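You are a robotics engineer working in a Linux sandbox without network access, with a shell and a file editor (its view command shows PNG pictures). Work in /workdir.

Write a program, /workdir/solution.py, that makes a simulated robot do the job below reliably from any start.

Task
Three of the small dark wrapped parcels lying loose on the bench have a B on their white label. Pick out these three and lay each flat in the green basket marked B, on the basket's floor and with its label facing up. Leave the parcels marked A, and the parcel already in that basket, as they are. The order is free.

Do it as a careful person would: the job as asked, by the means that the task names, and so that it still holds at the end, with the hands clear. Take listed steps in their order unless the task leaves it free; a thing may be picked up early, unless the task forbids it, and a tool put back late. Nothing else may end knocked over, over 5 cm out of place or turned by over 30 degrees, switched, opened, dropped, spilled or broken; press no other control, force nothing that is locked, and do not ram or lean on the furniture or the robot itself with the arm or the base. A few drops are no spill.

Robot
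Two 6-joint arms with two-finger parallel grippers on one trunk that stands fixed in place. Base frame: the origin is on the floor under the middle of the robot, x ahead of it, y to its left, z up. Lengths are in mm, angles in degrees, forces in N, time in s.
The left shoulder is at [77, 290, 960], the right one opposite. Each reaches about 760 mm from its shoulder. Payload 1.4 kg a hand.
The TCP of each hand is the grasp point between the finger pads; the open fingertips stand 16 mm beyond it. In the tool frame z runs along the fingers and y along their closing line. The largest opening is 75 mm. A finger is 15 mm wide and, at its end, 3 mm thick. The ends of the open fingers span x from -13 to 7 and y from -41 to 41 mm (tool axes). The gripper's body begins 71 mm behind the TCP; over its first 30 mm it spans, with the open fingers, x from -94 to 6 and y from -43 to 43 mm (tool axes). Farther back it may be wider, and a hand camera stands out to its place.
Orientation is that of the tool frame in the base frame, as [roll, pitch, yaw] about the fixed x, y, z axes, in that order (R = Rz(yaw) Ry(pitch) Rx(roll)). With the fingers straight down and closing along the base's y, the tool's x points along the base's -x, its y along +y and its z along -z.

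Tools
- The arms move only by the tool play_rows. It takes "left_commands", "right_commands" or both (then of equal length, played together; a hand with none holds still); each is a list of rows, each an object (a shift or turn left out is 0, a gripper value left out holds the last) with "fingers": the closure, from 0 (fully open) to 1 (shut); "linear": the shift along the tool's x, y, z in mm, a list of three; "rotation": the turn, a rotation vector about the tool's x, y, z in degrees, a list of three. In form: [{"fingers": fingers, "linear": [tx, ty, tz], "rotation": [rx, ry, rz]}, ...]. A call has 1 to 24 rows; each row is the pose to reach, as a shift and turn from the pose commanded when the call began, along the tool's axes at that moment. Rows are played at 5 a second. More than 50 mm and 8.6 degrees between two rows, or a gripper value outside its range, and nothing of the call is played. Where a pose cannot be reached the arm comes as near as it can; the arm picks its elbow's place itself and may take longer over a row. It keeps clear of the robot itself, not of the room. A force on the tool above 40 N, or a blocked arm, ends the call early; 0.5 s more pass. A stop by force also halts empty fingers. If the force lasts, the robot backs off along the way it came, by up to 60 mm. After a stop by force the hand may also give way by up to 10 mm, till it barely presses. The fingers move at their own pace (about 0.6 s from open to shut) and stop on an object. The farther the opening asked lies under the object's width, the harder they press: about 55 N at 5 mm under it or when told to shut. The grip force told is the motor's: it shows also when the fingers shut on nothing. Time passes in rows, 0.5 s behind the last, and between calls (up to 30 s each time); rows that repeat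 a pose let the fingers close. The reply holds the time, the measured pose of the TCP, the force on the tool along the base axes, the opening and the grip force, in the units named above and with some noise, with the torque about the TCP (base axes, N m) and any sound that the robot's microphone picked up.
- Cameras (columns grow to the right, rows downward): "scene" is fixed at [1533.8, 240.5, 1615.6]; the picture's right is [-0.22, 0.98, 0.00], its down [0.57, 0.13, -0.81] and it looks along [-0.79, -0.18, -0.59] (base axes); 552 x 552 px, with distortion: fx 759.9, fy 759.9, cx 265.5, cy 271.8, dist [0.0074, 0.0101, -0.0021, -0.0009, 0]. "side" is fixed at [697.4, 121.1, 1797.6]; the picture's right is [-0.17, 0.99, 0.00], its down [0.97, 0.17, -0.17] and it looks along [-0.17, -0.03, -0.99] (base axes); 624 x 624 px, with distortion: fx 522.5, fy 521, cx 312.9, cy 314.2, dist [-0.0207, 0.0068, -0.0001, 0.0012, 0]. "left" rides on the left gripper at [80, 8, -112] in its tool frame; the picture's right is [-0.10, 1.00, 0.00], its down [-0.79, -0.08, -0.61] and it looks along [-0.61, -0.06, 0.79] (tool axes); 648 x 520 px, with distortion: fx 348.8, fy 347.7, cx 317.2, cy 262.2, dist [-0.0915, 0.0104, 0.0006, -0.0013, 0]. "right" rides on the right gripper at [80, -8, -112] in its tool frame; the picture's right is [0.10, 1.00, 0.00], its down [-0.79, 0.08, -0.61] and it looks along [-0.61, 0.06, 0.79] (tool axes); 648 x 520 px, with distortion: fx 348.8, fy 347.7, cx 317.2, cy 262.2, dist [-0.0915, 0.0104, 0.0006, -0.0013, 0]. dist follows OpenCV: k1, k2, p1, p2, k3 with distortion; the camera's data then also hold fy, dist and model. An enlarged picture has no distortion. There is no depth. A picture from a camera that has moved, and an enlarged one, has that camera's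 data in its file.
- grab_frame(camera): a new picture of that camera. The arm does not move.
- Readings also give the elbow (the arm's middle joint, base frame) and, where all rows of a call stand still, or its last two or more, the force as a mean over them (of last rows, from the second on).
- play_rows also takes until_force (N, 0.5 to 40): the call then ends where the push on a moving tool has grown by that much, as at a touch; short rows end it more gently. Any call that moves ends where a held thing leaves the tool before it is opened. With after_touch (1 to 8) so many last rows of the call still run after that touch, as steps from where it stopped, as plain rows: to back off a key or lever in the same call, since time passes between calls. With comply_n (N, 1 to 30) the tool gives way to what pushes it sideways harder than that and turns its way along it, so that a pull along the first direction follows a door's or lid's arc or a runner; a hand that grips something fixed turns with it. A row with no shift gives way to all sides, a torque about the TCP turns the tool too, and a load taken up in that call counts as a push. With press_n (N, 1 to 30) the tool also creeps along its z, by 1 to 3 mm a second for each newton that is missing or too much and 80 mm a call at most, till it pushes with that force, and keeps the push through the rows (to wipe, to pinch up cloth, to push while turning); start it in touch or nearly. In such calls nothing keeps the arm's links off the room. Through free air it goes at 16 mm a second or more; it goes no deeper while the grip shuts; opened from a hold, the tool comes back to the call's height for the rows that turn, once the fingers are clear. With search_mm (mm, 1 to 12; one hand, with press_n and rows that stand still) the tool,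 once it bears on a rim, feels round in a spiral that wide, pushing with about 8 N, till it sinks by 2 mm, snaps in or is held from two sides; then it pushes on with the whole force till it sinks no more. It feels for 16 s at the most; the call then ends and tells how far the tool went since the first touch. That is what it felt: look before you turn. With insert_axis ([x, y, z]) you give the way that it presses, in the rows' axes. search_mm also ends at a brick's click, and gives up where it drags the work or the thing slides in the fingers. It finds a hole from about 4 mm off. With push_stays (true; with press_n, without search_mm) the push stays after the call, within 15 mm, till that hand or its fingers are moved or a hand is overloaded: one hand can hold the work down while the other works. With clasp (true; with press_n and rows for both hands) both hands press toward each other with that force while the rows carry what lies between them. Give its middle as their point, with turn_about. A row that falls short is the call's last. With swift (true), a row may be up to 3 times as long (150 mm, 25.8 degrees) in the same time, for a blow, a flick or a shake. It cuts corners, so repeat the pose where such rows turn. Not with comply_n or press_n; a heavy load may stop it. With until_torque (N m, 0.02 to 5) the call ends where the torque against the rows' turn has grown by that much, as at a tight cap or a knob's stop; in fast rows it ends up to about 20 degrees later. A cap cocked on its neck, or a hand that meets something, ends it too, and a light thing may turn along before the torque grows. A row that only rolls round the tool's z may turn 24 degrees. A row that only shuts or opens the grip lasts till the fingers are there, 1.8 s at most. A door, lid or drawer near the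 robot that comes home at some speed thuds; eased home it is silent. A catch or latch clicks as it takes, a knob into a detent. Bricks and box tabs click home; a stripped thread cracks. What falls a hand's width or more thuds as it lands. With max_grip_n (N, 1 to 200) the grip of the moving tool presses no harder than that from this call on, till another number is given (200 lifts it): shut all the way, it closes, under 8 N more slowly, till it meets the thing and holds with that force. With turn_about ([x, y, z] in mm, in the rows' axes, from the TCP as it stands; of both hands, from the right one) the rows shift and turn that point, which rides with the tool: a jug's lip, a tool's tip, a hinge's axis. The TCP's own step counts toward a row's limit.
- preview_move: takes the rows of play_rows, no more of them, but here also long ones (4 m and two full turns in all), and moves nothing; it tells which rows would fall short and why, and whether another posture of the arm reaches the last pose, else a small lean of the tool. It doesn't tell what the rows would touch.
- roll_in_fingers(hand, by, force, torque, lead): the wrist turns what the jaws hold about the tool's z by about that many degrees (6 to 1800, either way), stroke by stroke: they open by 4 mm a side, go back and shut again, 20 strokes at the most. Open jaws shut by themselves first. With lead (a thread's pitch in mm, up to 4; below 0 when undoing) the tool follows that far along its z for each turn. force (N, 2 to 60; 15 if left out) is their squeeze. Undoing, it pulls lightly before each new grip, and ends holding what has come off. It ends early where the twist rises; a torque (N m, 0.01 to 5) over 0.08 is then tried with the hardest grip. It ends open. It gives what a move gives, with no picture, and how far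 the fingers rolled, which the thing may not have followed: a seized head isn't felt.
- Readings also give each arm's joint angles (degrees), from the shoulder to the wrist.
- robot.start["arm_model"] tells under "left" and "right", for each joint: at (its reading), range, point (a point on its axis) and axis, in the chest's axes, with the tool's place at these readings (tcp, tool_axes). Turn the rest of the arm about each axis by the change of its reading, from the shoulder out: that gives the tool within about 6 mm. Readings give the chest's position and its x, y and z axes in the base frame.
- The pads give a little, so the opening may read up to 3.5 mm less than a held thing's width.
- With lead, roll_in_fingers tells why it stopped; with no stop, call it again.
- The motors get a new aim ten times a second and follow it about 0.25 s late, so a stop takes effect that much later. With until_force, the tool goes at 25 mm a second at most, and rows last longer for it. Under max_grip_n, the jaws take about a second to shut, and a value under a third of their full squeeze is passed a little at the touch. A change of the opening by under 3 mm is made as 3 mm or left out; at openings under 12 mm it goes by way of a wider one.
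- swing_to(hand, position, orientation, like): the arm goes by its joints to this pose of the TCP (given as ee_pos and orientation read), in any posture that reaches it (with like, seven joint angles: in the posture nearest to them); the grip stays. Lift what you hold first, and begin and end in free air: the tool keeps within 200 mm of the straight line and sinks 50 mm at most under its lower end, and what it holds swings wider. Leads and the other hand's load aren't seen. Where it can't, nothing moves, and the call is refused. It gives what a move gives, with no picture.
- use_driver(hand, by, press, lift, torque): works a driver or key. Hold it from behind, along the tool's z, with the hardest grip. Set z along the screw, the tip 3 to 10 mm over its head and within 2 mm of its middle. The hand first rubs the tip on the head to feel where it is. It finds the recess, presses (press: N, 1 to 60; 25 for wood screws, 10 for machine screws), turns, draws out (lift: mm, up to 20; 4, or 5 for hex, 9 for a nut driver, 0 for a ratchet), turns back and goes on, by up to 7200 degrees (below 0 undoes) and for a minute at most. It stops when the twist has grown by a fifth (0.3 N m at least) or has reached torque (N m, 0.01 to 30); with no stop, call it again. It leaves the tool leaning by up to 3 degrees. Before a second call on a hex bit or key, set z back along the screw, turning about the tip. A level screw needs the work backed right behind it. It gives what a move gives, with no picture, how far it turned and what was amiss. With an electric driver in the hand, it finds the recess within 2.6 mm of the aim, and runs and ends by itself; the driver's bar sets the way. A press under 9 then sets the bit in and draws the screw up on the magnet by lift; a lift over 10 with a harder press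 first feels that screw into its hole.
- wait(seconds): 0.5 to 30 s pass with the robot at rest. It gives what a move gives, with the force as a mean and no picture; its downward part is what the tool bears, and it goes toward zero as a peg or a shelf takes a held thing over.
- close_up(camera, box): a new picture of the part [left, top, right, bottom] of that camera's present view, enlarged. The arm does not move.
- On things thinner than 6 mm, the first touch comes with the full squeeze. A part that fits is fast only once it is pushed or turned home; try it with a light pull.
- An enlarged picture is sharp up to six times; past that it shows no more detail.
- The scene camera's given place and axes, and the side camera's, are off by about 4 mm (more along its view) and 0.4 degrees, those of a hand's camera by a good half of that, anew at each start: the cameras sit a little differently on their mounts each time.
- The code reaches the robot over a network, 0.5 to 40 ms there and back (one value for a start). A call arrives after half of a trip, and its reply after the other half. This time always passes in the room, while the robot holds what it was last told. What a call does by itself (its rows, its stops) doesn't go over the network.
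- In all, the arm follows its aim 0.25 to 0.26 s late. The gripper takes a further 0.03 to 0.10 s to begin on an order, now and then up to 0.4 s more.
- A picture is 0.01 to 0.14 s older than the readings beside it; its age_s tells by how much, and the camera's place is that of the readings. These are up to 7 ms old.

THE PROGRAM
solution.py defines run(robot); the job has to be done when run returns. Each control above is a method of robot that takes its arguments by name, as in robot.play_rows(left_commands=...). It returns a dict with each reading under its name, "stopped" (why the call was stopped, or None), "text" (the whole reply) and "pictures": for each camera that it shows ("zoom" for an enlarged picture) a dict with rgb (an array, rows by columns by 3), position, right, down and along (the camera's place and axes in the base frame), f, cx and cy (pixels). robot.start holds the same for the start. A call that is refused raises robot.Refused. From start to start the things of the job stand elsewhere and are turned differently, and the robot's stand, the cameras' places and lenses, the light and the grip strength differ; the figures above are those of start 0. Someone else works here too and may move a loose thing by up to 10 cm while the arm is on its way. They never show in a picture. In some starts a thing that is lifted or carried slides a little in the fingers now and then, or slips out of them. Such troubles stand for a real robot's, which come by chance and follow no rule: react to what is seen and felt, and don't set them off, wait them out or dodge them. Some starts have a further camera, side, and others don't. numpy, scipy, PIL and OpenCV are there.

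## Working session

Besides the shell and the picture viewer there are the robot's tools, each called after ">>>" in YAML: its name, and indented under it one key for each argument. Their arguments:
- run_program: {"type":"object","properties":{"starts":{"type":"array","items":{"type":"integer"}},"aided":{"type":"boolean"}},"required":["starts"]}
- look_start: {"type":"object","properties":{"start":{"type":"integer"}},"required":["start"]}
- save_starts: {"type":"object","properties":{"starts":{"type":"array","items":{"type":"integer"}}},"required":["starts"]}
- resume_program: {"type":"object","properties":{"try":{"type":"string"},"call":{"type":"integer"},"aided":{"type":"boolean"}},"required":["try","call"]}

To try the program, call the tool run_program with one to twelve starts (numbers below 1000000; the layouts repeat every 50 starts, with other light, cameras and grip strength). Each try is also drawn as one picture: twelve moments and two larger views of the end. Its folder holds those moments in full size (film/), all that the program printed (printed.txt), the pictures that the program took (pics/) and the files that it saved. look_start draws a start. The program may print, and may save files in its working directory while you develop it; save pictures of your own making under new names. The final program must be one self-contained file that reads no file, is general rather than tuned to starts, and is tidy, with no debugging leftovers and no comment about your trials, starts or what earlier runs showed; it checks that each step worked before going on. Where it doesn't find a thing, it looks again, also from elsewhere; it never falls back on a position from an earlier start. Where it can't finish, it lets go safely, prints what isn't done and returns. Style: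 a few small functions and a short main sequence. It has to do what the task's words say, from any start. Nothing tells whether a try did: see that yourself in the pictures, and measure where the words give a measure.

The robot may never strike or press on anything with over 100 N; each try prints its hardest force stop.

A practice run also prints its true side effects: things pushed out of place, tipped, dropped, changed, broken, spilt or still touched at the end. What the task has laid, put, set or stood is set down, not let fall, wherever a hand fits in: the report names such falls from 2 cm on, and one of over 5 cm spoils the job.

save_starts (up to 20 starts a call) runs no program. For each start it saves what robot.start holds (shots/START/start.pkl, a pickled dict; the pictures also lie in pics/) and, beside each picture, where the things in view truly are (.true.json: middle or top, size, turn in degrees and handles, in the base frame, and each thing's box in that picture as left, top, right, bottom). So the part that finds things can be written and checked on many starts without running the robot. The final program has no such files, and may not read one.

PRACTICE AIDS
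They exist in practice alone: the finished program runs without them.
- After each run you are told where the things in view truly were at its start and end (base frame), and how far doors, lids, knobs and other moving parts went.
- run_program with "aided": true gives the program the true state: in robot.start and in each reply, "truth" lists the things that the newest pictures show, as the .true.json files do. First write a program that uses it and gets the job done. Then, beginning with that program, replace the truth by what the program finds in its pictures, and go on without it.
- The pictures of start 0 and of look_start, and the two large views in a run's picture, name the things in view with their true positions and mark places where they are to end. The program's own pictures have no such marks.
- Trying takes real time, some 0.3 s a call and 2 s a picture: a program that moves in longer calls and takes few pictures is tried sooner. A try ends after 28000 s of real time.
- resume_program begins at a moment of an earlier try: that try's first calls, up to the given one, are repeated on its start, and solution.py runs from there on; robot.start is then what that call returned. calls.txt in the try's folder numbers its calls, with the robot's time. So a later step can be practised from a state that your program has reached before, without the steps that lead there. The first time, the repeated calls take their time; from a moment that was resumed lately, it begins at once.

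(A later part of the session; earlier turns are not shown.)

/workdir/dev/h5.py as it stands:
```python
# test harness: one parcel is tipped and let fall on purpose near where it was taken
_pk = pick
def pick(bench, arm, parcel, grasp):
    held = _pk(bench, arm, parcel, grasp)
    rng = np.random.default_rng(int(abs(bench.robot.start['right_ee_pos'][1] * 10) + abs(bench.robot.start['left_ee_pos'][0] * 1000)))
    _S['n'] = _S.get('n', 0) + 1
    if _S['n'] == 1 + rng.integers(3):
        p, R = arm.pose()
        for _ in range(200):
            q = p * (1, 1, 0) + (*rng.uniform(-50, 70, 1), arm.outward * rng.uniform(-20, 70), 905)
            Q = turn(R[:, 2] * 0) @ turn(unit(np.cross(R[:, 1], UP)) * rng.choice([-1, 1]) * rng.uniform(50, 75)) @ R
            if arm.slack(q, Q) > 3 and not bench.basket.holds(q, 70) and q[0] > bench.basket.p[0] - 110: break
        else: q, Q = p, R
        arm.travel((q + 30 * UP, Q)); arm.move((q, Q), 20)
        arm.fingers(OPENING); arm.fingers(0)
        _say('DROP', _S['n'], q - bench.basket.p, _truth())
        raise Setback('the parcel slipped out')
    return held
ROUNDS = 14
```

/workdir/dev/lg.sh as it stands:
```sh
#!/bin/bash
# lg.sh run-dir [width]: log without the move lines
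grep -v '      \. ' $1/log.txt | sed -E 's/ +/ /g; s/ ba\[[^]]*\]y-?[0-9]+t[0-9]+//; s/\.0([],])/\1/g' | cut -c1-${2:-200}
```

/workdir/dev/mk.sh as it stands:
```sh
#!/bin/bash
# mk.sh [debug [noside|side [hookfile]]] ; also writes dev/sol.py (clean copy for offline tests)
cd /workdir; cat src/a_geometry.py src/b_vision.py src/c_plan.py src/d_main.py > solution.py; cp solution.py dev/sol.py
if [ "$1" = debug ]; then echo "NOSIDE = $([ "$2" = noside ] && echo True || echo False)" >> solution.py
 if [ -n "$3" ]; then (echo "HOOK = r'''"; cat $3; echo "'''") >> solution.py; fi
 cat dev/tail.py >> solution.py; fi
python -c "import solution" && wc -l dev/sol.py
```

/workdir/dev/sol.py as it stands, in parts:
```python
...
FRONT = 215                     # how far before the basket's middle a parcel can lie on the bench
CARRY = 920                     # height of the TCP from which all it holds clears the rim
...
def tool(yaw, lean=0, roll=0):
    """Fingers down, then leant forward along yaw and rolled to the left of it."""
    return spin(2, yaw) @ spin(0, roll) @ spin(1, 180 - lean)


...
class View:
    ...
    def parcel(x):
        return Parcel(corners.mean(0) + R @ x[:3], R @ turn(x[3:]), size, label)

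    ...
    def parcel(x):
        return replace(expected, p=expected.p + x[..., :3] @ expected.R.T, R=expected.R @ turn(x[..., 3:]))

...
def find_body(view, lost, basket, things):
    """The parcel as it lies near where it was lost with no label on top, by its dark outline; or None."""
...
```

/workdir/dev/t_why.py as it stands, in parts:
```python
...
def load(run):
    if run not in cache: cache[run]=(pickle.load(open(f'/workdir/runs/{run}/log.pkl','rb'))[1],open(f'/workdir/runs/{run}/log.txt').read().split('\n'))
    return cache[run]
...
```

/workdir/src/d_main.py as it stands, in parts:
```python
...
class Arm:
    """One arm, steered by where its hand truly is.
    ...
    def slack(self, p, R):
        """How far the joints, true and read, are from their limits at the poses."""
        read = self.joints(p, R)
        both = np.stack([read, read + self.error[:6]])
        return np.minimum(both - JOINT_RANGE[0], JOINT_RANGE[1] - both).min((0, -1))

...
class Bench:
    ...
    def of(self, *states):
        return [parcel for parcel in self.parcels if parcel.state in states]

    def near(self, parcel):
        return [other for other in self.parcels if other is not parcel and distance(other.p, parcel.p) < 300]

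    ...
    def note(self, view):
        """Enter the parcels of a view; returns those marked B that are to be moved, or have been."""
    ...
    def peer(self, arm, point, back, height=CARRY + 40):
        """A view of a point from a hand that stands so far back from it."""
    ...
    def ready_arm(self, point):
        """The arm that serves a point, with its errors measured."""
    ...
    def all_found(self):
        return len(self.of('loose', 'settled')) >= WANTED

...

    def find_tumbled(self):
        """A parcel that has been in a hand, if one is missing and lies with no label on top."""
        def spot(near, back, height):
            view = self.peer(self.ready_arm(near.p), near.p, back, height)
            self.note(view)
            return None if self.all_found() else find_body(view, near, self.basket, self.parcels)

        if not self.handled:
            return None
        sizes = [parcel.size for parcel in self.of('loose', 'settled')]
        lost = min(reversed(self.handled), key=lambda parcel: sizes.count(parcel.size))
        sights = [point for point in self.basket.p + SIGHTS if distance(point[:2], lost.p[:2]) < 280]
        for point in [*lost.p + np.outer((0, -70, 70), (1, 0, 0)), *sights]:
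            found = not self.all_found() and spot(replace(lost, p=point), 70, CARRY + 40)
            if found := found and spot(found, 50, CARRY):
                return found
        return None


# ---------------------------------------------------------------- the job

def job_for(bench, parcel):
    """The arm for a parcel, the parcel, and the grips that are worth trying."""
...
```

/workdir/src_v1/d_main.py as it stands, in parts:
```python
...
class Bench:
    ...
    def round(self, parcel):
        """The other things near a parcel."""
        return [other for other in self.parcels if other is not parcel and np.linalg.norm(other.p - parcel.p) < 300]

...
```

View /workdir/dev/v1.png

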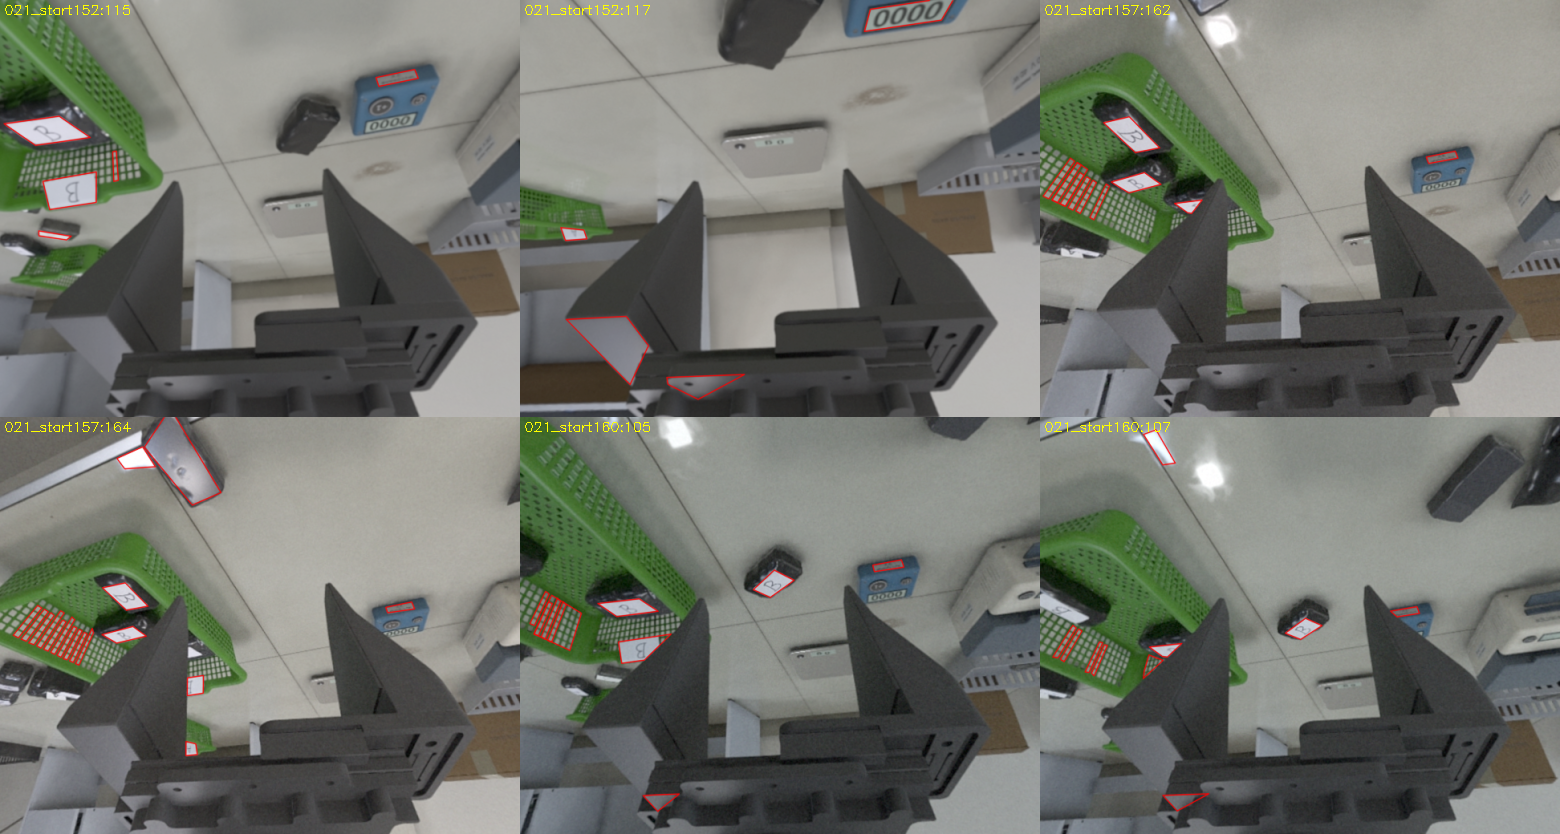

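```bash
cd /workdir/dev && python - <<'E'
import numpy as np, sol as S
class A:
    side='left'; error=np.zeros(9); joints=S.Arm.joints; slack=S.Arm.slack
a=A()
for z in (920,960):
    print(z,[(r,round(float(a.slack(np.array([60+r,300,z]),S.tool(0))))) for r in range(80,300,20)])
E
cd .. && dev/lg.sh runs/021_start159 300 | sed -n '/DROP/,$p' | grep -E 'DROP|find_body|!!|turn_over|plan_s|place' | cut -c1-170 | head -30;  dev/lg.sh runs/021_start156 300 | grep -B8 -A1 'did not get down' | cut -c1-200 | head -24
```

```text
920 [(80, -9), (100, -4), (120, 2), (140, 7), (160, 9), (180, 10), (200, 10), (220, 11), (240, 10), (260, 10), (280, 9)]
960 [(80, -9), (100, -6), (120, -4), (140, -2), (160, -1), (180, 0), (200, 1), (220, 1), (240, 1), (260, 1), (280, 0)]
 37 66 DROP 1 [ -50.4 -371.1 905. ] 8 [535, 309, 762]y107t0 9 [695, 207, 767]y-85t0 11[649, -356, 770]y26t169 11[788, -375, 779]y-143t18 11[832, -414, 763]y-133t0 8 [892,
 37 66 !! handle_next the parcel slipped out 8 [535, 309, 762]y107t0 9 [695, 207, 767]y-85t0 11[649, -356, 770]y26t169 11[788, -375, 779]y-143t18 11[832, -414, 763]y-133t
 79 157 find_body <tumbled 109 [ 638. -363.7 792. ] y30 t0> 
 81 159 find_body <tumbled 109 [ 640.4 -363.8 792. ] y30 t0> 
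 91 175 plan_spot [ -13.2 -287.8 -115.4 -65. 0. ] 
 103 192 place [ 610.8 -347. 847.7] <released 109 [ 625. -312.2 796. ] y65 t0> 8 [535, 309, 762]y107t0 9 [695, 207, 767]y-85t0 11[608, -366, 771]y72t0 11[788, -375, 779]y
 103 192 turn_over 8 [535, 309, 762]y107t0 9 [695, 207, 767]y-85t0 11[608, -366, 771]y72t0 11[788, -375, 779]y-143t18 11[832, -414, 763]y-133t0 8 [892, -234, 761]y-56t0 8
 117 214 !! pick the parcel is not under the hand 8 [535, 309, 762]y107t0 9 [695, 207, 767]y-85t0 11[622, -301, 771]y73t0 11[788, -375, 779]y-143t18 11[832, -414, 763]y-1
 117 214 !! handle_next the parcel is not under the hand 8 [535, 309, 762]y107t0 9 [695, 207, 767]y-85t0 11[622, -301, 771]y73t0 11[788, -375, 779]y-143t18 11[832, -414, 
 125 224 !! handle_next a parcel is not where it was 8 [535, 309, 762]y107t0 9 [695, 207, 767]y-85t0 11[622, -301, 771]y73t0 11[788, -375, 779]y-143t18 11[832, -414, 763]
 145 261 place [634.5 -64.9 785.7] <released 109 [635.6 -61.6 796. ] y86 t0> 8 [535, 309, 762]y107t0 9 [695, 207, 767]y-85t0 11[640, -54, 775]y85t0 8 [892, -234, 761]y-56
 173 310 place [543.1 -79.4 780.9] <released 78 [551.6 -82.3 777. ] y-3 t0> 8 [553, -78, 765]y177t0 9 [695, 207, 767]y-85t0 11[640, -54, 775]y85t0 8 [892, -234, 761]y-56t
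 181 324 plan_slide [692.5 206.3 799.5] -> [555.6 226.3 799.5] [ 84.2 6. -31.9] 
 202 362 !! handle_next a parcel is not where it was 8 [553, -78, 765]y177t0 9 [524, 228, 767]y-87t0 11[640, -54, 775]y85t0
 213 378 !! pick the fingers did not shut to the width of the parcel 8 [553, -78, 765]y177t0 9 [527, 228, 767]y-87t0 11[640, -54, 775]y85t0
 213 378 !! handle_next the fingers did not shut to the width of the parcel 8 [553, -78, 765]y177t0 9 [527, 228, 767]y-87t0 11[640, -54, 775]y85t0
 237 418 place [549.7 10.9 781.3] <released 86 [556.2 11.3 787. ] y1 t0> 8 [553, -78, 765]y177t0 9 [564, 15, 770]y0t0 11[640, -54, 775]y85t0 8 [892, -234, 761]y-56t0 [23s
 57 81 handle_next [45s]
 62 89 note <settled 109 [457.6 -27.1 794.9] y179 t0 m0.5> 
 62 89 survey B[531.8 27.4] <resident 131 [612.1 56.7 800.2] y88 t0> <loose 86 [569.5 374.7 784.7] y30 t0 m0.9> <loose 78 [366.3 283.8 774.2] y71 t0 m2.2> <settled 109 [457.6 -27.1 794.9] y179 t0 m0.5
 64 92 look left d[-0.7 0.6 -0.6] err[-0. -0.6 1.1 -0.2 1.7 5.6 -9. 0.5 0.1] agree (77, 84) 
 64 92 note <loose 86 [567.8 376.7 784.3] y30 t0 m1.2> 
 64 92 plan_layout cost 1.6 grasp 0.6 [561.3 373. 776.2] [30.1 25. 0. ] open 75.0 slot [-14.9 47.9 -87.9 24.4 0.6] 
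 70 101 look left d[0. 0. 0.] err[-0. -0.6 1.1 -0.2 1.7 5.6 -9. 0.5 0.1] agree None 
 70 101 locate <loose 86 [565.5 376.2 787.3] y29 t1> 
 74 105 !! pick the fingers did not get down beside the parcel 8 [378, 280, 762]y73t0 9 [575, 377, 767]y-150t0 11[465, -25, 775]y-1t0
 74 105 !! handle_next the fingers did not get down beside the parcel 8 [378, 280, 762]y73t0 9 [575, 377, 767]y-150t0 11[465, -25, 775]y-1t0
 74 105 survey B[531.8 27.4] <resident 131 [612.1 56.7 800.2] y88 t0> <loose 78 [366.3 283.8 774.2] y71 t0 m2.2> <settled 109 [457.6 -27.1 794.9] y179 t0 m0.5> <loose 86 [567.8 376.7 784.3] y30 t0 m1.
```

```bash
cd /workdir && sed -n '/^  68 /,/^  76 /p' runs/021_start156/log.txt | cut -c1-170 | head -14; echo; dev/lg.sh runs/021_start159 230 | sed -n '/^ 181 /,/^ 225 /p' | grep -v survey | head -30
```

```text
  68   100      . l 2 [9.3 0.8 2.4]  [573.9, 375.3, 821.6] F [-0.8, 0.9, 0.0] w 75.1 0.1  
  69   101      . l 1 [-3.7 -1.9 -5.6]  [572.6, 372.9, 821.1] F [-0.2, 1.2, -1.9] w 75.1 0.0  
  70   101 look left d[0. 0. 0.] err[-0.  -0.6  1.1 -0.2  1.7  5.6 -9.   0.5  0.1] agree None 
  70   101 locate <loose 86 [565.5 376.2 787.3] y29 t1> 
  71   102      . l 1 [6.3 1.1 8.1]  [573.9, 372.5, 816.5] F [5.6, 1.4, 1.1] w 75.1 0.1  
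  72   102      . l 1 [-1.2  1.4 -1.4]  [573.1, 374.1, 816.2] F [8.0, 0.0, -1.1] w 75.1 0.1  
  73   104      . l 1 [-1.  -0.4 -1.7]  [572.7, 372.4, 815.2] F [-3.8, 0.8, -1.8] w 75.1 0.0  
  74   105      . l 6 [17.6  0.7 36.3]  [575.6, 373.0, 788.5] F [-0.2, -1.1, 1.9] w 75.1 0.0  
  74   105 !! pick the fingers did not get down beside the parcel 8 [378.0, 280.0, 762.0]y73t0 ba[540.0, 30.0, 800.0]y-90t0 9 [575.0, 377.0, 767.0]y-150t0 11[465.0, -25.0
  74   105 !! handle_next the fingers did not get down beside the parcel 8 [378.0, 280.0, 762.0]y73t0 ba[540.0, 30.0, 800.0]y-90t0 9 [575.0, 377.0, 767.0]y-150t0 11[465.0
  74   105 survey B[531.8  27.4] <resident 131 [612.1  56.7 800.2] y88 t0> <loose 78 [366.3 283.8 774.2] y71 t0 m2.2> <settled 109 [457.6 -27.1 794.9] y179 t0 m0.5> <loos
  75   108      . l 8 [-23.1  -2.8 -45.2]  [572.7, 373.2, 822.4] F [7.9, 0.5, -2.1] w 75.1 0.0  
  76   109      . l 5 [-41.3  -1.7 -82.8]  [572.1, 372.2, 914.3] F [-0.7, 0.3, -2.2] w 75.1 0.1  

 181 324 look left d[ 0.4 -4.1 3.5] err[ 0.7 -0.5 0.1 0.4 -0.1 -0.7 -5.8 -8.5 -1.5] agree (81, 93) 
 181 324 note <loose 86 [691. 203.5 785.6] y94 t0 m2.1> 
 181 324 plan_slide [692.5 206.3 799.5] -> [555.6 226.3 799.5] [ 84.2 6. -31.9] 
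 187 338 look left d[0. 0. 0.] err[ 0.7 -0.5 0.1 0.4 -0.1 -0.7 -5.8 -8.5 -1.5] agree None 
 187 338 locate <loose 86 [692.2 206.7 785.2] y95 t1> 
 193 350 slide 8 [553, -78, 765]y177t0 9 [524, 228, 767]y-87t0 11[640, -54, 775]y85t0 [25s]
 193 350 handle_next [29s]
 198 359 look left d[-1.2 2.2 0.5] err[ 0.9 -0.7 0.2 0.4 -0.2 -0.9 -6.9 -7.8 -1.3] agree (96, 109) 
 198 359 note <loose 86 [516.1 224.3 786. ] y94 t0 m1.6> 
 200 360 look left d[-0.5 -0.6 0.1] err[ 0.9 -0.7 0.2 0.4 -0.2 -1. -7.2 -8.1 -1.4] agree (107, 110) 
 200 360 note <loose 78 [516.3 224.5 790.1] y96 t0 m6.8> 
 202 362 look left d[-0.5 0. -0.3] err[ 0.8 -0.7 0.3 0.4 -0.2 -0.9 -7.2 -7.9 -1.2] agree (92, 99) 
 202 362 note <loose 78 [513.5 223.9 784.8] y94 t0 m5.5> 
 202 362 !! handle_next a parcel is not where it was 8 [553, -78, 765]y177t0 9 [524, 228, 767]y-87t0 11[640, -54, 775]y85t0
 204 363 look left d[-0.4 1.2 0.6] err[ 0.9 -0.8 0.4 0.4 -0.2 -0.9 -7.6 -7.5 -1. ] agree (98, 106) 
 204 363 note <loose 78 [515.5 224.2 783.9] y94 t0 m3.8> 
 204 363 plan_layout cost 0.5 grasp 0.3 [515. 231.7 782.8] [-85.8 25. 0. ] open 70.0 slot [-85.8 13.6 -7.9 24.7 -7.1] 
 209 372 look left d[ 1.1 -1.6 -3.1] err[ 0.7 -0.5 0.1 0.9 -0.4 -1.2 -5.2 -7.4 -3.2] agree (97, 137) 
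 209 372 locate <loose 78 [518.7 229.8 785.8] y94 t2> 
 213 378 !! pick the fingers did not shut to the width of the parcel 8 [553, -78, 765]y177t0 9 [527, 228, 767]y-87t0 11[640, -54, 775]y85t0
 213 378 !! handle_next the fingers did not shut to the width of the parcel 8 [553, -78, 765]y177t0 9 [527, 228, 767]y-87t0 11[640, -54, 775]y85t0
 217 384 look left d[-0.6 -0.1 1.5] err[ 0.6 -0.7 -0.1 1. -0.3 -1.2 -6.4 -7. -3.8] agree (85, 106) 
 217 384 note <loose 86 [513.9 224.2 788.2] y94 t0 m4.9> 
 217 384 plan_layout cost 0.8 grasp 0.7 [513.4 231.8 780.1] [-86.3 25. 0. ] open 75.0 slot [-81.1 35.9 0.6 25.1 -2.3] 
 222 394 look left d[ 0.6 -1.2 -2. ] err[ 0.4 -0.5 -0.2 1.2 -0.5 -1.4 -4.7 -7.1 -4.1] agree (106, 141) 
 222 394 locate <loose 86 [521.5 227.6 785.1] y94 t1> 
 227 401 plan_lift [ 15.8 -0.4 105.2] x -100 
 229 405 pick 8 [553, -78, 765]y177t0 9 [543, 228, 898]y-86t9 11[640, -54, 775]y85t0 [24s]
 231 408 look left d[ 0.3 0.8 -1.3] err[ 0.5 -0.4 -0.2 1.2 -0.5 -1.4 -4.7 -7.4 -4.3] agree (108, 121) 
 231 408 locate <loose 86 [558.1 21.3 939.3] y1 t10> 
```

```bash
cd /workdir && python - <<'E'
def sub(p,old,new):
    s=open(p).read(); assert s.count(old)==1,(p,old,s.count(old)); open(p,'w').write(s.replace(old,new))
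d='src/d_main.py'
s=open(d).read(); old=s[s.index('    def find_tumbled'):s.index('\n\n# ---------------------------------------------------------------- the job')]
new='''    def find_tumbled(self):
        """A parcel that has been in a hand, if one is missing and lies with no label on top."""
        def spot(near, back, height=CARRY):
            view = self.peer(self.ready_arm(near.p), near.p, back, height)
            self.note(view)
            return None if self.all_found() else find_body(view, near, self.basket, self.parcels)

        if not self.handled:
            return None
        sizes = [parcel.size for parcel in self.of('loose', 'settled')]
        lost = min(reversed(self.handled), key=lambda parcel: sizes.count(parcel.size))
        for shift in sorted(product((0, -80, 80, -160), (0, -150, 150), [0]), key=np.linalg.norm):
            point = lost.p + shift
            if point[0] > self.basket.p[0] - FRONT and not self.all_found():
                found = spot(replace(lost, p=point), 70, CARRY + 40)
                if found := found and (spot(found, 50) or spot(found, 130) or spot(found, 10)):
                    return found
        return None
'''
sub(d,old,new)
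E
dev/mk.sh debug side dev/h5.py; awk 'length>110' src/*.py
```

```text
1249 dev/sol.py
```

>>> run_program:
  starts: [152,157,160,161,162,163,164,165,167,168]
  aided: true

```text
start 152: the program ran to its end; ended at 259 s after 164 calls; force stops 0; side effects: none; picture: runs/022_start152/film.png
truly, at the start (base frame, mm): 8 by 4 by 2 cm boxed parcel middle [444.0, 211.0, 762.0], turned -153.0 degrees; basket middle [540.0, -20.0, 800.0], turned -90.0 degrees; 9 by 6 by 3 cm bundled parcel middle [505.0, 330.0, 767.0], turned 114.0 degrees; 11 by 5 by 4 cm bundled parcel middle [452.0, -324.0, 771.0], turned 155.0 degrees; 13 by 7 by 5 cm bundled parcel middle [625.0, 16.0, 778.0], turned -90.0 degrees; unsealed soft mailer middle [470.0, 568.0, 765.0], turned -90.0 degrees; parcel counter add key middle [699.0, 374.0, 781.0], slid to -0.0 (shut 0.0, open 2.0)
truly, at the end (base frame, mm): 8 by 4 by 2 cm boxed parcel middle [472.0, 13.0, 765.0], turned 175.0 degrees; basket middle [540.0, -20.0, 800.0], turned -90.0 degrees; 9 by 6 by 3 cm bundled parcel middle [469.0, -67.0, 770.0], turned -1.0 degrees; 11 by 5 by 4 cm bundled parcel middle [545.0, -63.0, 775.0], turned -92.0 degrees; unsealed soft mailer middle [470.0, 568.0, 765.0], turned -90.0 degrees; 13 by 6 by 4 cm bundled parcel middle [626.0, -441.0, 772.0], turned -62.0 degrees
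truly, parts that move: parcel counter add key slides from 0 (shut) to 2 (open) mm: -0 at the start, -0 to -0 on the way, -0 at the end; parcel counter clear key slides from 0 (shut) to 2 (open) mm: -0 at the start, -0 to -0 on the way, -0 at the end; label printer power key slides from 0 (shut) to 2 (open) mm: -0 at the start, -0 to -0 on the way, -0 at the end; label printer lid turns from 0 (shut) to 105 (open) degrees: -0 at the start, -0 to -0 on the way, -0 at the end; label printer print key slides from 0 (shut) to 2 (open) mm: -0 at the start, -0 to -0 on the way, -0 at the end; bag sealer arm turns from -22 (shut) to 0 (open) degrees: -22 at the start, -22 to -22 on the way, -22 at the end; middle pedestal drawer slides from 0 (shut) to 455 (open) mm: 0 at the start, 0 to 0 on the way, 0 at the end
Trying again: the parcel is not under the hand.
Trying again: a parcel is not where it was.
Trying again: the parcel slipped out.
All parcels marked B lie flat and label up in the basket.

start 157: the program ran to its end; ended at 293 s after 170 calls; force stops 0; side effects: none; picture: runs/022_start157/film.png
truly, at the start (base frame, mm): 8 by 4 by 2 cm boxed parcel middle [509.0, 103.0, 762.0], turned -5.0 degrees; basket middle [640.0, -70.0, 800.0], turned -90.0 degrees; 9 by 6 by 3 cm bundled parcel middle [610.0, 132.0, 767.0], turned 58.0 degrees; 11 by 5 by 4 cm bundled parcel middle [461.0, -353.0, 771.0], turned -57.0 degrees; unsealed soft mailer middle [570.0, 518.0, 765.0], turned -90.0 degrees
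truly, at the end (base frame, mm): 8 by 4 by 2 cm boxed parcel middle [558.0, -33.0, 765.0], turned 0.0 degrees; basket middle [640.0, -70.0, 800.0], turned -90.0 degrees; 9 by 6 by 3 cm bundled parcel middle [557.0, -104.0, 770.0], turned -12.0 degrees; 11 by 5 by 4 cm bundled parcel middle [638.0, -104.0, 775.0], turned 76.0 degrees; unsealed soft mailer middle [570.0, 518.0, 765.0], turned -90.0 degrees
truly, parts that move: parcel counter add key slides from 0 (shut) to 2 (open) mm: -0 at the start, -0 to -0 on the way, -0 at the end; parcel counter clear key slides from 0 (shut) to 2 (open) mm: -0 at the start, -0 to -0 on the way, -0 at the end; parcel scale tare button slides from 0 (shut) to 2 (open) mm: -0 at the start, -0 to -0 on the way, -0 at the end; label printer print key slides from 0 (shut) to 2 (open) mm: -0 at the start, -0 to -0 on the way, -0 at the end; label printer power key slides from 0 (shut) to 2 (open) mm: -0 at the start, -0 to -0 on the way, -0 at the end; label printer lid turns from 0 (shut) to 105 (open) degrees: -0 at the start, -0 to -0 on the way, -0 at the end
Trying again: the parcel slipped out.
All parcels marked B lie flat and label up in the basket.

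start 160: the program ran to its end; ended at 571 s after 337 calls; force stops 0; side effects: none; picture: runs/022_start160/film.png
truly, at the start (base frame, mm): 8 by 4 by 2 cm boxed parcel middle [489.0, 180.0, 762.0], turned 160.0 degrees; basket middle [640.0, -70.0, 800.0], turned -90.0 degrees; 9 by 6 by 3 cm bundled parcel middle [750.0, 173.0, 767.0], turned 127.0 degrees; 11 by 5 by 4 cm bundled parcel middle [619.0, -316.0, 771.0], turned -127.0 degrees; unsealed soft mailer middle [570.0, 518.0, 765.0], turned -90.0 degrees
truly, at the end (base frame, mm): 8 by 4 by 2 cm boxed parcel middle [551.0, -40.0, 765.0], turned -3.0 degrees; basket middle [640.0, -70.0, 800.0], turned -90.0 degrees; 9 by 6 by 3 cm bundled parcel middle [556.0, -136.0, 770.0], turned 173.0 degrees; 11 by 5 by 4 cm bundled parcel middle [635.0, -112.0, 775.0], turned -104.0 degrees; unsealed soft mailer middle [570.0, 518.0, 765.0], turned -90.0 degrees
truly, parts that move: parcel counter add key slides from 0 (shut) to 2 (open) mm: -0 at the start, -0 to -0 on the way, -0 at the end; parcel counter clear key slides from 0 (shut) to 2 (open) mm: -0 at the start, -0 to -0 on the way, -0 at the end; label printer print key slides from 0 (shut) to 2 (open) mm: -0 at the start, -0 to -0 on the way, -0 at the end; parcel scale tare button slides from 0 (shut) to 2 (open) mm: -0 at the start, -0 to -0 on the way, -0 at the end; label printer power key slides from 0 (shut) to 2 (open) mm: -0 at the start, -0 to -0 on the way, -0 at the end; label printer lid turns from 0 (shut) to 105 (open) degrees: -0 at the start, -0 to -0 on the way, -0 at the end
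Trying again: the fingers did not get down beside the parcel.
Trying again: the parcel slipped out.
Trying again: the fingers did not get down beside the parcel.
Trying again: a parcel is not where it was.
All parcels marked B lie flat and label up in the basket.

start 161: the program ran to its end; ended at 254 s after 157 calls; force stops 0; side effects: none; picture: runs/022_start161/film.png
truly, at the start (base frame, mm): 8 by 4 by 2 cm boxed parcel middle [527.0, 122.0, 762.0], turned -96.0 degrees; basket middle [640.0, -70.0, 800.0], turned -90.0 degrees; 9 by 6 by 3 cm bundled parcel middle [628.0, 281.0, 767.0], turned 107.0 degrees; 11 by 5 by 4 cm bundled parcel middle [521.0, -291.0, 771.0], turned 90.0 degrees; unsealed soft mailer middle [570.0, 518.0, 765.0], turned -90.0 degrees
truly, at the end (base frame, mm): 8 by 4 by 2 cm boxed parcel middle [554.0, -35.0, 765.0], turned -4.0 degrees; basket middle [641.0, -69.0, 800.0], turned -90.0 degrees; 9 by 6 by 3 cm bundled parcel middle [556.0, -117.0, 770.0], turned 168.0 degrees; 11 by 5 by 4 cm bundled parcel middle [635.0, -93.0, 775.0], turned 77.0 degrees; unsealed soft mailer middle [570.0, 518.0, 765.0], turned -90.0 degrees
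truly, parts that move: parcel counter add key slides from 0 (shut) to 2 (open) mm: -0 at the start, -0 to -0 on the way, -0 at the end; parcel counter clear key slides from 0 (shut) to 2 (open) mm: -0 at the start, -0 to -0 on the way, -0 at the end; label printer print key slides from 0 (shut) to 2 (open) mm: -0 at the start, -0 to -0 on the way, -0 at the end; label printer power key slides from 0 (shut) to 2 (open) mm: -0 at the start, -0 to -0 on the way, -0 at the end; label printer lid turns from 0 (shut) to 105 (open) degrees: -0 at the start, -0 to -0 on the way, -0 at the end; top pedestal drawer slides from 0 (shut) to 455 (open) mm: 0 at the start, 0 to 0 on the way, 0 at the end; parcel scale tare button slides from 0 (shut) to 2 (open) mm: -0 at the start, -0 to -0 on the way, -0 at the end
Trying again: the parcel is not under the hand.
Trying again: a parcel is not where it was.
Trying again: the parcel slipped out.
All parcels marked B lie flat and label up in the basket.

start 162: the program ran to its end; ended at 189 s after 120 calls; force stops 0; side effects: none; picture: runs/022_start162/film.png
truly, at the start (base frame, mm): 8 by 4 by 2 cm boxed parcel middle [447.0, 296.0, 762.0], turned 70.0 degrees; basket middle [540.0, 30.0, 800.0], turned -90.0 degrees; 9 by 6 by 3 cm bundled parcel middle [508.0, 395.0, 767.0], turned -4.0 degrees; 11 by 5 by 4 cm bundled parcel middle [349.0, -238.0, 771.0], turned 75.0 degrees; unsealed soft mailer middle [470.0, 618.0, 765.0], turned -90.0 degrees; 13 by 7 by 5 cm bundled parcel middle [625.0, 66.0, 778.0], turned -90.0 degrees
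truly, at the end (base frame, mm): 8 by 4 by 2 cm boxed parcel middle [468.0, 65.0, 765.0], turned -6.0 degrees; basket middle [540.0, 30.0, 800.0], turned -90.0 degrees; 9 by 6 by 3 cm bundled parcel middle [458.0, -21.0, 770.0], turned -1.0 degrees; 11 by 5 by 4 cm bundled parcel middle [539.0, 3.0, 775.0], turned 79.0 degrees; unsealed soft mailer middle [470.0, 618.0, 765.0], turned -90.0 degrees; 13 by 6 by 4 cm bundled parcel middle [626.0, -391.0, 772.0], turned -62.0 degrees
truly, parts that move: parcel counter add key slides from 0 (shut) to 2 (open) mm: -0 at the start, -0 to -0 on the way, -0 at the end; parcel counter clear key slides from 0 (shut) to 2 (open) mm: -0 at the start, -0 to -0 on the way, -0 at the end; label printer print key slides from 0 (shut) to 2 (open) mm: -0 at the start, -0 to -0 on the way, -0 at the end; label printer lid turns from 0 (shut) to 105 (open) degrees: -0 at the start, -0 to -0 on the way, -0 at the end
Trying again: the parcel slipped out.
All parcels marked B lie flat and label up in the basket.

start 163: the program ran to its end; ended at 317 s after 198 calls; force stops 0; side effects: none; picture: runs/022_start163/film.png
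truly, at the start (base frame, mm): 8 by 4 by 2 cm boxed parcel middle [384.0, 121.0, 762.0], turned -36.0 degrees; basket middle [540.0, -70.0, 800.0], turned -90.0 degrees; 9 by 6 by 3 cm bundled parcel middle [574.0, 173.0, 767.0], turned 25.0 degrees; 11 by 5 by 4 cm bundled parcel middle [395.0, -303.0, 771.0], turned 41.0 degrees; unsealed soft mailer middle [470.0, 518.0, 765.0], turned -90.0 degrees; 13 by 7 by 5 cm bundled parcel middle [625.0, -34.0, 778.0], turned -90.0 degrees
truly, at the end (base frame, mm): 8 by 4 by 2 cm boxed parcel middle [459.0, -12.0, 765.0], turned -37.0 degrees; basket middle [540.0, -70.0, 800.0], turned -90.0 degrees; 9 by 6 by 3 cm bundled parcel middle [476.0, -120.0, 770.0], turned 3.0 degrees; 11 by 5 by 4 cm bundled parcel middle [538.0, -75.0, 775.0], turned -59.0 degrees; unsealed soft mailer middle [469.0, 519.0, 765.0], turned -92.0 degrees; 13 by 6 by 4 cm bundled parcel middle [626.0, -491.0, 772.0], turned -62.0 degrees
truly, parts that move: parcel counter add key slides from 0 (shut) to 2 (open) mm: -0 at the start, -0 to -0 on the way, -0 at the end; parcel counter clear key slides from 0 (shut) to 2 (open) mm: -0 at the start, -0 to -0 on the way, -0 at the end; label printer print key slides from 0 (shut) to 2 (open) mm: -0 at the start, -0 to -0 on the way, -0 at the end; bag sealer time dial turns from -60 (shut) to 60 (open) degrees: -60 at the start, -60 to -60 on the way, -60 at the end; parcel scale tare button slides from 0 (shut) to 2 (open) mm: -0 at the start, -0 to -0 on the way, -0 at the end; label printer lid turns from 0 (shut) to 105 (open) degrees: -0 at the start, -0 to -0 on the way, -0 at the end; label printer power key slides from 0 (shut) to 2 (open) mm: -0 at the start, -0 to -0 on the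 way, -0 at the end; bag sealer arm turns from -22 (shut) to 0 (open) degrees: -22 at the start, -22 to -22 on the way, -22 at the end
Trying again: the parcel is not under the hand.
Trying again: a parcel is not where it was.
Trying again: the parcel slipped out.
Trying again: the fingers did not shut to the width of the parcel.
All parcels marked B lie flat and label up in the basket.

start 164: the program ran to its end; ended at 436 s after 259 calls; force stops 0; side effects: none; picture: runs/022_start164/film.png
truly, at the start (base frame, mm): 8 by 4 by 2 cm boxed parcel middle [401.0, 199.0, 762.0], turned 97.0 degrees; basket middle [590.0, -20.0, 800.0], turned -90.0 degrees; 9 by 6 by 3 cm bundled parcel middle [572.0, 332.0, 767.0], turned 69.0 degrees; 11 by 5 by 4 cm bundled parcel middle [573.0, -338.0, 771.0], turned -102.0 degrees; 13 by 7 by 5 cm bundled parcel middle [675.0, 16.0, 778.0], turned -90.0 degrees
truly, at the end (base frame, mm): 8 by 4 by 2 cm boxed parcel middle [498.0, -73.0, 765.0], turned 178.0 degrees; basket middle [590.0, -20.0, 800.0], turned -90.0 degrees; 9 by 6 by 3 cm bundled parcel middle [518.0, 23.0, 770.0], turned -86.0 degrees; 11 by 5 by 4 cm bundled parcel middle [588.0, -52.0, 775.0], turned -88.0 degrees; unsealed soft mailer middle [520.0, 568.0, 765.0], turned -90.0 degrees
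truly, parts that move: parcel counter add key slides from 0 (shut) to 2 (open) mm: -0 at the start, -0 to -0 on the way, -0 at the end; parcel counter clear key slides from 0 (shut) to 2 (open) mm: -0 at the start, -0 to -0 on the way, -0 at the end; label printer print key slides from 0 (shut) to 2 (open) mm: -0 at the start, -0 to -0 on the way, -0 at the end; label printer power key slides from 0 (shut) to 2 (open) mm: -0 at the start, -0 to -0 on the way, -0 at the end; label printer lid turns from 0 (shut) to 105 (open) degrees: -0 at the start, -0 to -0 on the way, -0 at the end
Trying again: the parcel slipped out.
All parcels marked B lie flat and label up in the basket.

start 165: the program ran to its end; ended at 207 s after 146 calls; force stops 0; side effects: none; picture: runs/022_start165/film.png
truly, at the start (base frame, mm): 8 by 4 by 2 cm boxed parcel middle [430.0, 263.0, 762.0], turned -116.0 degrees; basket middle [590.0, 30.0, 800.0], turned -90.0 degrees; 9 by 6 by 3 cm bundled parcel middle [515.0, 241.0, 767.0], turned 80.0 degrees; 11 by 5 by 4 cm bundled parcel middle [491.0, -254.0, 771.0], turned 127.0 degrees; unsealed soft mailer middle [520.0, 618.0, 765.0], turned -90.0 degrees
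truly, at the end (base frame, mm): 8 by 4 by 2 cm boxed parcel middle [496.0, 58.0, 765.0], turned 2.0 degrees; basket middle [590.0, 30.0, 800.0], turned -90.0 degrees; 9 by 6 by 3 cm bundled parcel middle [584.0, 71.0, 770.0], turned 98.0 degrees; 11 by 5 by 4 cm bundled parcel middle [518.0, -10.0, 775.0], turned -179.0 degrees; unsealed soft mailer middle [520.0, 618.0, 765.0], turned -90.0 degrees
truly, parts that move: parcel counter add key slides from 0 (shut) to 2 (open) mm: -0 at the start, -0 to -0 on the way, -0 at the end; parcel counter clear key slides from 0 (shut) to 2 (open) mm: -0 at the start, -0 to -0 on the way, -0 at the end; label printer print key slides from 0 (shut) to 2 (open) mm: -0 at the start, -0 to -0 on the way, -0 at the end; label printer power key slides from 0 (shut) to 2 (open) mm: -0 at the start, -0 to -0 on the way, -0 at the end
Trying again: the parcel slipped out.
Trying again: the parcel slipped out.
All parcels marked B lie flat and label up in the basket.

start 167: the program ran to its end; ended at 373 s after 196 calls; force stops 0; side effects: inbound parcel tipped; inbound parcel was dropped, not set down; 11 by 5 by 4 cm bundled parcel was let fall 11 cm into its place; picture: runs/022_start167/film.png
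truly, at the start (base frame, mm): 8 by 4 by 2 cm boxed parcel middle [421.0, 226.0, 762.0], turned -37.0 degrees; basket middle [590.0, 30.0, 800.0], turned -90.0 degrees; 9 by 6 by 3 cm bundled parcel middle [545.0, 219.0, 767.0], turned 160.0 degrees; 11 by 5 by 4 cm bundled parcel middle [530.0, -331.0, 771.0], turned -62.0 degrees; 13 by 7 by 5 cm bundled parcel middle [675.0, 66.0, 778.0], turned -90.0 degrees
truly, at the end (base frame, mm): 8 by 4 by 2 cm boxed parcel middle [421.0, 226.0, 762.0], turned -37.0 degrees; basket middle [590.0, 30.0, 800.0], turned -90.0 degrees; 9 by 6 by 3 cm bundled parcel middle [545.0, 219.0, 767.0], turned 160.0 degrees; 11 by 5 by 4 cm bundled parcel middle [639.0, -258.0, 775.0], turned -88.0 degrees; unsealed soft mailer middle [520.0, 618.0, 765.0], turned -90.0 degrees
truly, parts that move: parcel counter add key slides from 0 (shut) to 2 (open) mm: -0 at the start, -0 to -0 on the way, -0 at the end; parcel counter clear key slides from 0 (shut) to 2 (open) mm: -0 at the start, -0 to -0 on the way, -0 at the end
Trying again: the parcel slipped out.
Trying again: the parcel is not under the hand.
Trying again: the parcel is not under the hand.
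Trying again: the parcel is not under the hand.
Trying again: the parcel is not under the hand.
Trying again: the parcel is not under the hand.
Trying again: the parcel is not under the hand.
Trying again: the parcel is not under the hand.
Trying again: the parcel is not under the hand.
Trying again: the parcel is not under the hand.
Trying again: the parcel is not under the hand.
Trying again: the parcel is not under the hand.
Trying again: the parcel is not under the hand.
Trying again: the parcel is not under the hand.
Not done: 3 of the parcels marked B not seen flat and label up in the basket.

start 168: the program ran to its end; ended at 254 s after 165 calls; force stops 0; side effects: none; picture: runs/022_start168/film.png
truly, at the start (base frame, mm): 8 by 4 by 2 cm boxed parcel middle [568.0, 221.0, 762.0], turned 158.0 degrees; basket middle [640.0, -20.0, 800.0], turned -90.0 degrees; 9 by 6 by 3 cm bundled parcel middle [716.0, 271.0, 767.0], turned 136.0 degrees; 11 by 5 by 4 cm bundled parcel middle [498.0, -317.0, 771.0], turned 65.0 degrees; unsealed soft mailer middle [570.0, 568.0, 765.0], turned -90.0 degrees
truly, at the end (base frame, mm): 8 by 4 by 2 cm boxed parcel middle [569.0, -81.0, 765.0], turned -175.0 degrees; basket middle [640.0, -20.0, 800.0], turned -90.0 degrees; 9 by 6 by 3 cm bundled parcel middle [563.0, 18.0, 770.0], turned 172.0 degrees; 11 by 5 by 4 cm bundled parcel middle [638.0, -57.0, 775.0], turned 90.0 degrees; unsealed soft mailer middle [567.0, 570.0, 765.0], turned -94.0 degrees
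truly, parts that move: parcel counter add key slides from 0 (shut) to 2 (open) mm: -0 at the start, -0 to -0 on the way, -0 at the end; parcel counter clear key slides from 0 (shut) to 2 (open) mm: -0 at the start, -0 to -0 on the way, -0 at the end; label printer print key slides from 0 (shut) to 2 (open) mm: -0 at the start, -0 to -0 on the way, -0 at the end; label printer power key slides from 0 (shut) to 2 (open) mm: -0 at the start, -0 to -0 on the way, -0 at the end; label printer lid turns from 0 (shut) to 105 (open) degrees: -0 at the start, -0 to -0 on the way, -0 at the end; parcel scale tare button slides from 0 (shut) to 2 (open) mm: -0 at the start, -0 to -0 on the way, -0 at the end; bag sealer arm turns from -22 (shut) to 0 (open) degrees: -22 at the start, -22 to -22 on the way, -22 at the end; bag sealer time dial turns from -60 (shut) to 60 (open) degrees: -60 at the start, -60 to -60 on the way, -60 at the end
Trying again: the parcel slipped out.
All parcels marked B lie flat and label up in the basket.
```

```bash
cd /workdir; dev/lg.sh runs/022_start167 260 | sed -n '/DROP/,$p' | grep -vE ' look | note $|handle_next' | sed -E 's/<(resident|settled)[^>]*>//g; s/others.*//' | cut -c1-200 | head -16; echo; dev/lg.sh runs/022_start160 300 | grep -E 'DROP|find_body|!! pick|turn_over|plan_s|place|plan_layout|locate|slide' | sed -E 's/ 11\[.*//' | cut -c1-150 | head -40
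python - <<'E'
import pickle
for s in (163,168):
    S,L=pickle.load(open(f'/workdir/runs/022_start{s}/log.pkl','rb')); last=None
    for i,(n,k,r) in enumerate(L):
        for t in r.get('truth',[]):
            if 'mailer' in t['name'] and t['centre'][1]>300 and (t['centre'],t.get('yaw'))!=last: last=(t['centre'],t.get('yaw')); print(s,i+1,last)
E
grep -h DROP runs/022_start16[38]/log.txt | cut -c1-200
```

```text
 39 63 DROP 1 [ -82.3 -342.1 905. ] 8 [421, 226, 762]y-37t0 9 [545, 219, 767]y160t0 11[639, -258, 775]y-88t90 11[738, -325, 779]y-143t18 11[782, -364, 763]y-133t0 8 [842, -184, 761]y-56t0
 45 67 note <loose 86 [547.1 213.6 782.2] y160 t0 m0.5> <loose 78 [426.1 221.6 771.8] y143 t0 m1.9> 
 47 67 note <loose 86 [545.9 213.2 782.6] y160 t0 m0.5> <loose 78 [426.2 221.4 772.5] y143 t0 m3.1> 
 49 67 note <loose 86 [545.9 213.2 782.5] y160 t0 m0.5> <loose 78 [426.2 221.3 772.8] y143 t0 m2.8> 
 64 112 note <loose 86 [541.2 213.3 784.3] y-19 t0 m3.2> 
 67 120 note <loose 78 [422.8 222. 775.5] y142 t0 m1.8> 
 70 127 note <loose 86 [542.4 215. 783.6] y160 t0 m0.8> <loose 78 [422. 222.3 774.4] y143 t0 m1.8> 
 73 132 note <loose 78 [ 592.4 -266.6 798.2] y92 t0 m9.4> 
 75 134 note <loose 109 [ 618. -268.2 780.8] y94 t0 m8.2> 
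 75 134 survey B[590.6 25.1]  <loose 86 [542.4 215. 783.6] y160 t0 m0.8> <loose 78 [422. 222.3 774.4] y143 t0 m1.8> <loose 109 [ 618. -268.2 780.8] y94 t0 m8.2> 
 77 136 note <loose 109 [ 617.7 -268. 779.2] y95 t0 m10.1> 
 77 136 plan_layout cost 7.0 grasp 1.4 [ 615.7 -260.7 764.8] [-76.6 25. 10. ] open 75.0 slot [-67.2 -55.7 6.7 24.5 -10. ] [5s]
 82 147 locate NONE 
 82 147 !! pick the parcel is not under the hand 8 [421, 226, 762]y-37t0 9 [545, 219, 767]y160t0 11[639, -258, 775]y-88t90 11[738, -325, 779]y-143t18 11[782, -364, 763]y-133t0 8 [842, -184, 761]y-56t0
 82 147 survey B[590.6 25.1]  <loose 86 [542.4 215. 783.6] y160 t0 m0.8> <loose 78 [422. 222.3 774.4] y143 t0 m1.8> <loose 109 [ 617.7 -268. 779.2] y95 t0 m10.1> 
 86 154 note <loose 109 [ 616.6 -268.5 779.8] y96 t0 m10.3> 

 17 23 plan_layout cost 6.6 grasp 1.0 [ 615.4 -322.9 777.8] [52.9 30. 0. ] open 75.0 slot [-10. -33.6 80.2 34.1 -12.5] [4s]
 22 33 locate <loose 109 [ 618.1 -317.2 788.5] y53 t1> 
 26 38 !! pick the fingers did not get down beside the parcel 8 [489, 180, 762]y160t0 9 [750, 173, 767]y127t0
 30 44 plan_layout cost 6.8 grasp 1.4 [ 610.6 -327.8 774.6] [ 52.9 10. -10. ] open 75.0 slot [ -4.1 -35.7 76. 12.8 -20. ] [4s]
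 36 55 locate <loose 109 [ 619.4 -315.2 785.4] y53 t1> 
 45 67 locate <loose 109 [582.8 -92.9 943.5] y77 t19> 
 53 77 place [ 625.4 -125.2 789. ] <released 109 [ 637.4 -104.9 796. ] y78 t0> 8 [489, 180, 762]y160t0 9 [750, 173, 767]y127t0
 60 88 plan_layout cost 5.3 grasp 0.2 [477.7 182.1 772.2] [-20. 20. 0.] open 70.0 slot [-78.7 28.5 -18.5 29.5 -4.5] 
 66 97 locate <loose 78 [482.5 182.7 773.5] y160 t2> 
 77 117 DROP 2 [-46.8 281. 905. ] 8 [647, 328, 787]y72t90 9 [750, 173, 767]y127t0
 121 213 find_body <tumbled 78 [681.8 343.1 773. ] y23 t0> 
 123 215 find_body NONE 
 125 217 find_body <tumbled 78 [666.7 338. 773. ] y0 t0> 
 137 234 plan_spot [-33.2 251.1 101.5 -65. 0. ] 
 141 242 locate NONE 
 149 252 place [606.6 209.2 813.5] <released 78 [609.6 182. 777. ] y-79 t0> 8 [611, 206, 762]y-89t180 9 [750, 173, 767]y127t0
 149 252 turn_over 8 [611, 206, 762]y-89t180 9 [750, 173, 767]y127t0
 194 350 find_body <tumbled 78 [612.3 209.2 773. ] y-90 t0> 
 196 352 find_body <tumbled 78 [611.3 210.3 773. ] y-90 t0> 
 208 370 plan_spot [-31.5 250.2 101.7 -65. 0. ] 
 213 380 locate NONE 
 219 388 place [604.5 208.8 815.1] <released 78 [611.3 181.2 777. ] y-78 t0> 8 [606, 215, 762]y-68t0 9 [750, 173, 767]y127t0
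 219 388 turn_over 8 [606, 215, 762]y-68t0 9 [750, 173, 767]y127t0
 228 401 plan_layout cost 4.1 grasp 0.5 [611.5 220.4 769. ] [-69. 25. 5.] open 70.0 slot [-88. -27.9 0.8 27.6 -18.3] 
 234 412 locate <loose 78 [611.4 213.6 770.9] y112 t0> 
 238 416 !! pick the fingers did not get down beside the parcel 8 [606, 215, 762]y-68t0 9 [750, 173, 767]y127t0
 242 422 plan_layout cost 4.8 grasp 0.5 [610.2 221.5 769.3] [-69. 25. 5.] open 70.0 slot [-84.1 32.7 -4.2 30.9 -2.4] 
 247 432 locate <loose 78 [612.6 215.5 770.3] y112 t1> 
 254 444 locate <loose 78 [552.7 -29.5 935.3] y-3 t17> 
 258 451 place [553.8 -36.5 785.4] <released 78 [557.7 -36.1 777. ] y-4 t0> 8 [551, -40, 765]y-3t0 9 [750, 173, 767]y127t0
 266 466 plan_slide [751.3 172.8 795.3] -> [591.3 241. 795.3] [ 8.2 55. -17.7] 
 272 476 locate <loose 86 [754.7 174.2 784. ] y126 t1> 
 280 491 slide 8 [551, -40, 765]y-3t0 9 [567, 220, 767]y129t0
 285 498 plan_slide [574.1 228.9 798.9] -> [525.2 172.5 798.9] [-24. 14.6 -0.2] 
 291 509 locate <loose 86 [566.7 223.5 782.7] y129 t0> 
 297 518 slide 8 [551, -40, 765]y-3t0 9 [521, 168, 767]y129t0
 308 529 plan_layout cost 3.6 grasp 1.8 [514. 176. 773.7] [-51.3 35. 0. ] open 75.0 slot [-87.4 -63.9 -6.9 36.7 -17.8] 
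 314 537 locate <loose 86 [520.6 169.7 777.8] y128 t0> 
 323 550 locate NONE 
 331 560 place [ 552.3 -127.8 786.2] <released 86 [ 554. -132.7 787. ] y-6 t0> 8 [551, -40, 765]y-3t0 9 [556, -136, 770]y173t0
163 1 ([470.0, 518.0, 765.0], -90.0)
163 107 ([469.0, 519.0, 765.0], -92.0)
168 1 ([570.0, 568.0, 765.0], -90.0)
168 105 ([567.0, 570.0, 765.0], -94.0)
 108   161 DROP 3 [-66.8 277.6 905. ] 8 [537.0, 446.0, 762.0]y87t0 ba[540.0, -70.0, 800.0]y-90t0 9 [476.0, -120.0, 770.0]y3t0 11[538.0, -75.0, 775.0]y-59t0
 106   170 DROP 3 [-52.1 305.8 905. ] 8 [569.0, -81.0, 765.0]y-175t0 ba[640.0, -20.0, 800.0]y-90t0 9 [657.0, 522.0, 767.0]y-114t0 11[638.0, -57.0, 775.0]y90t0
```

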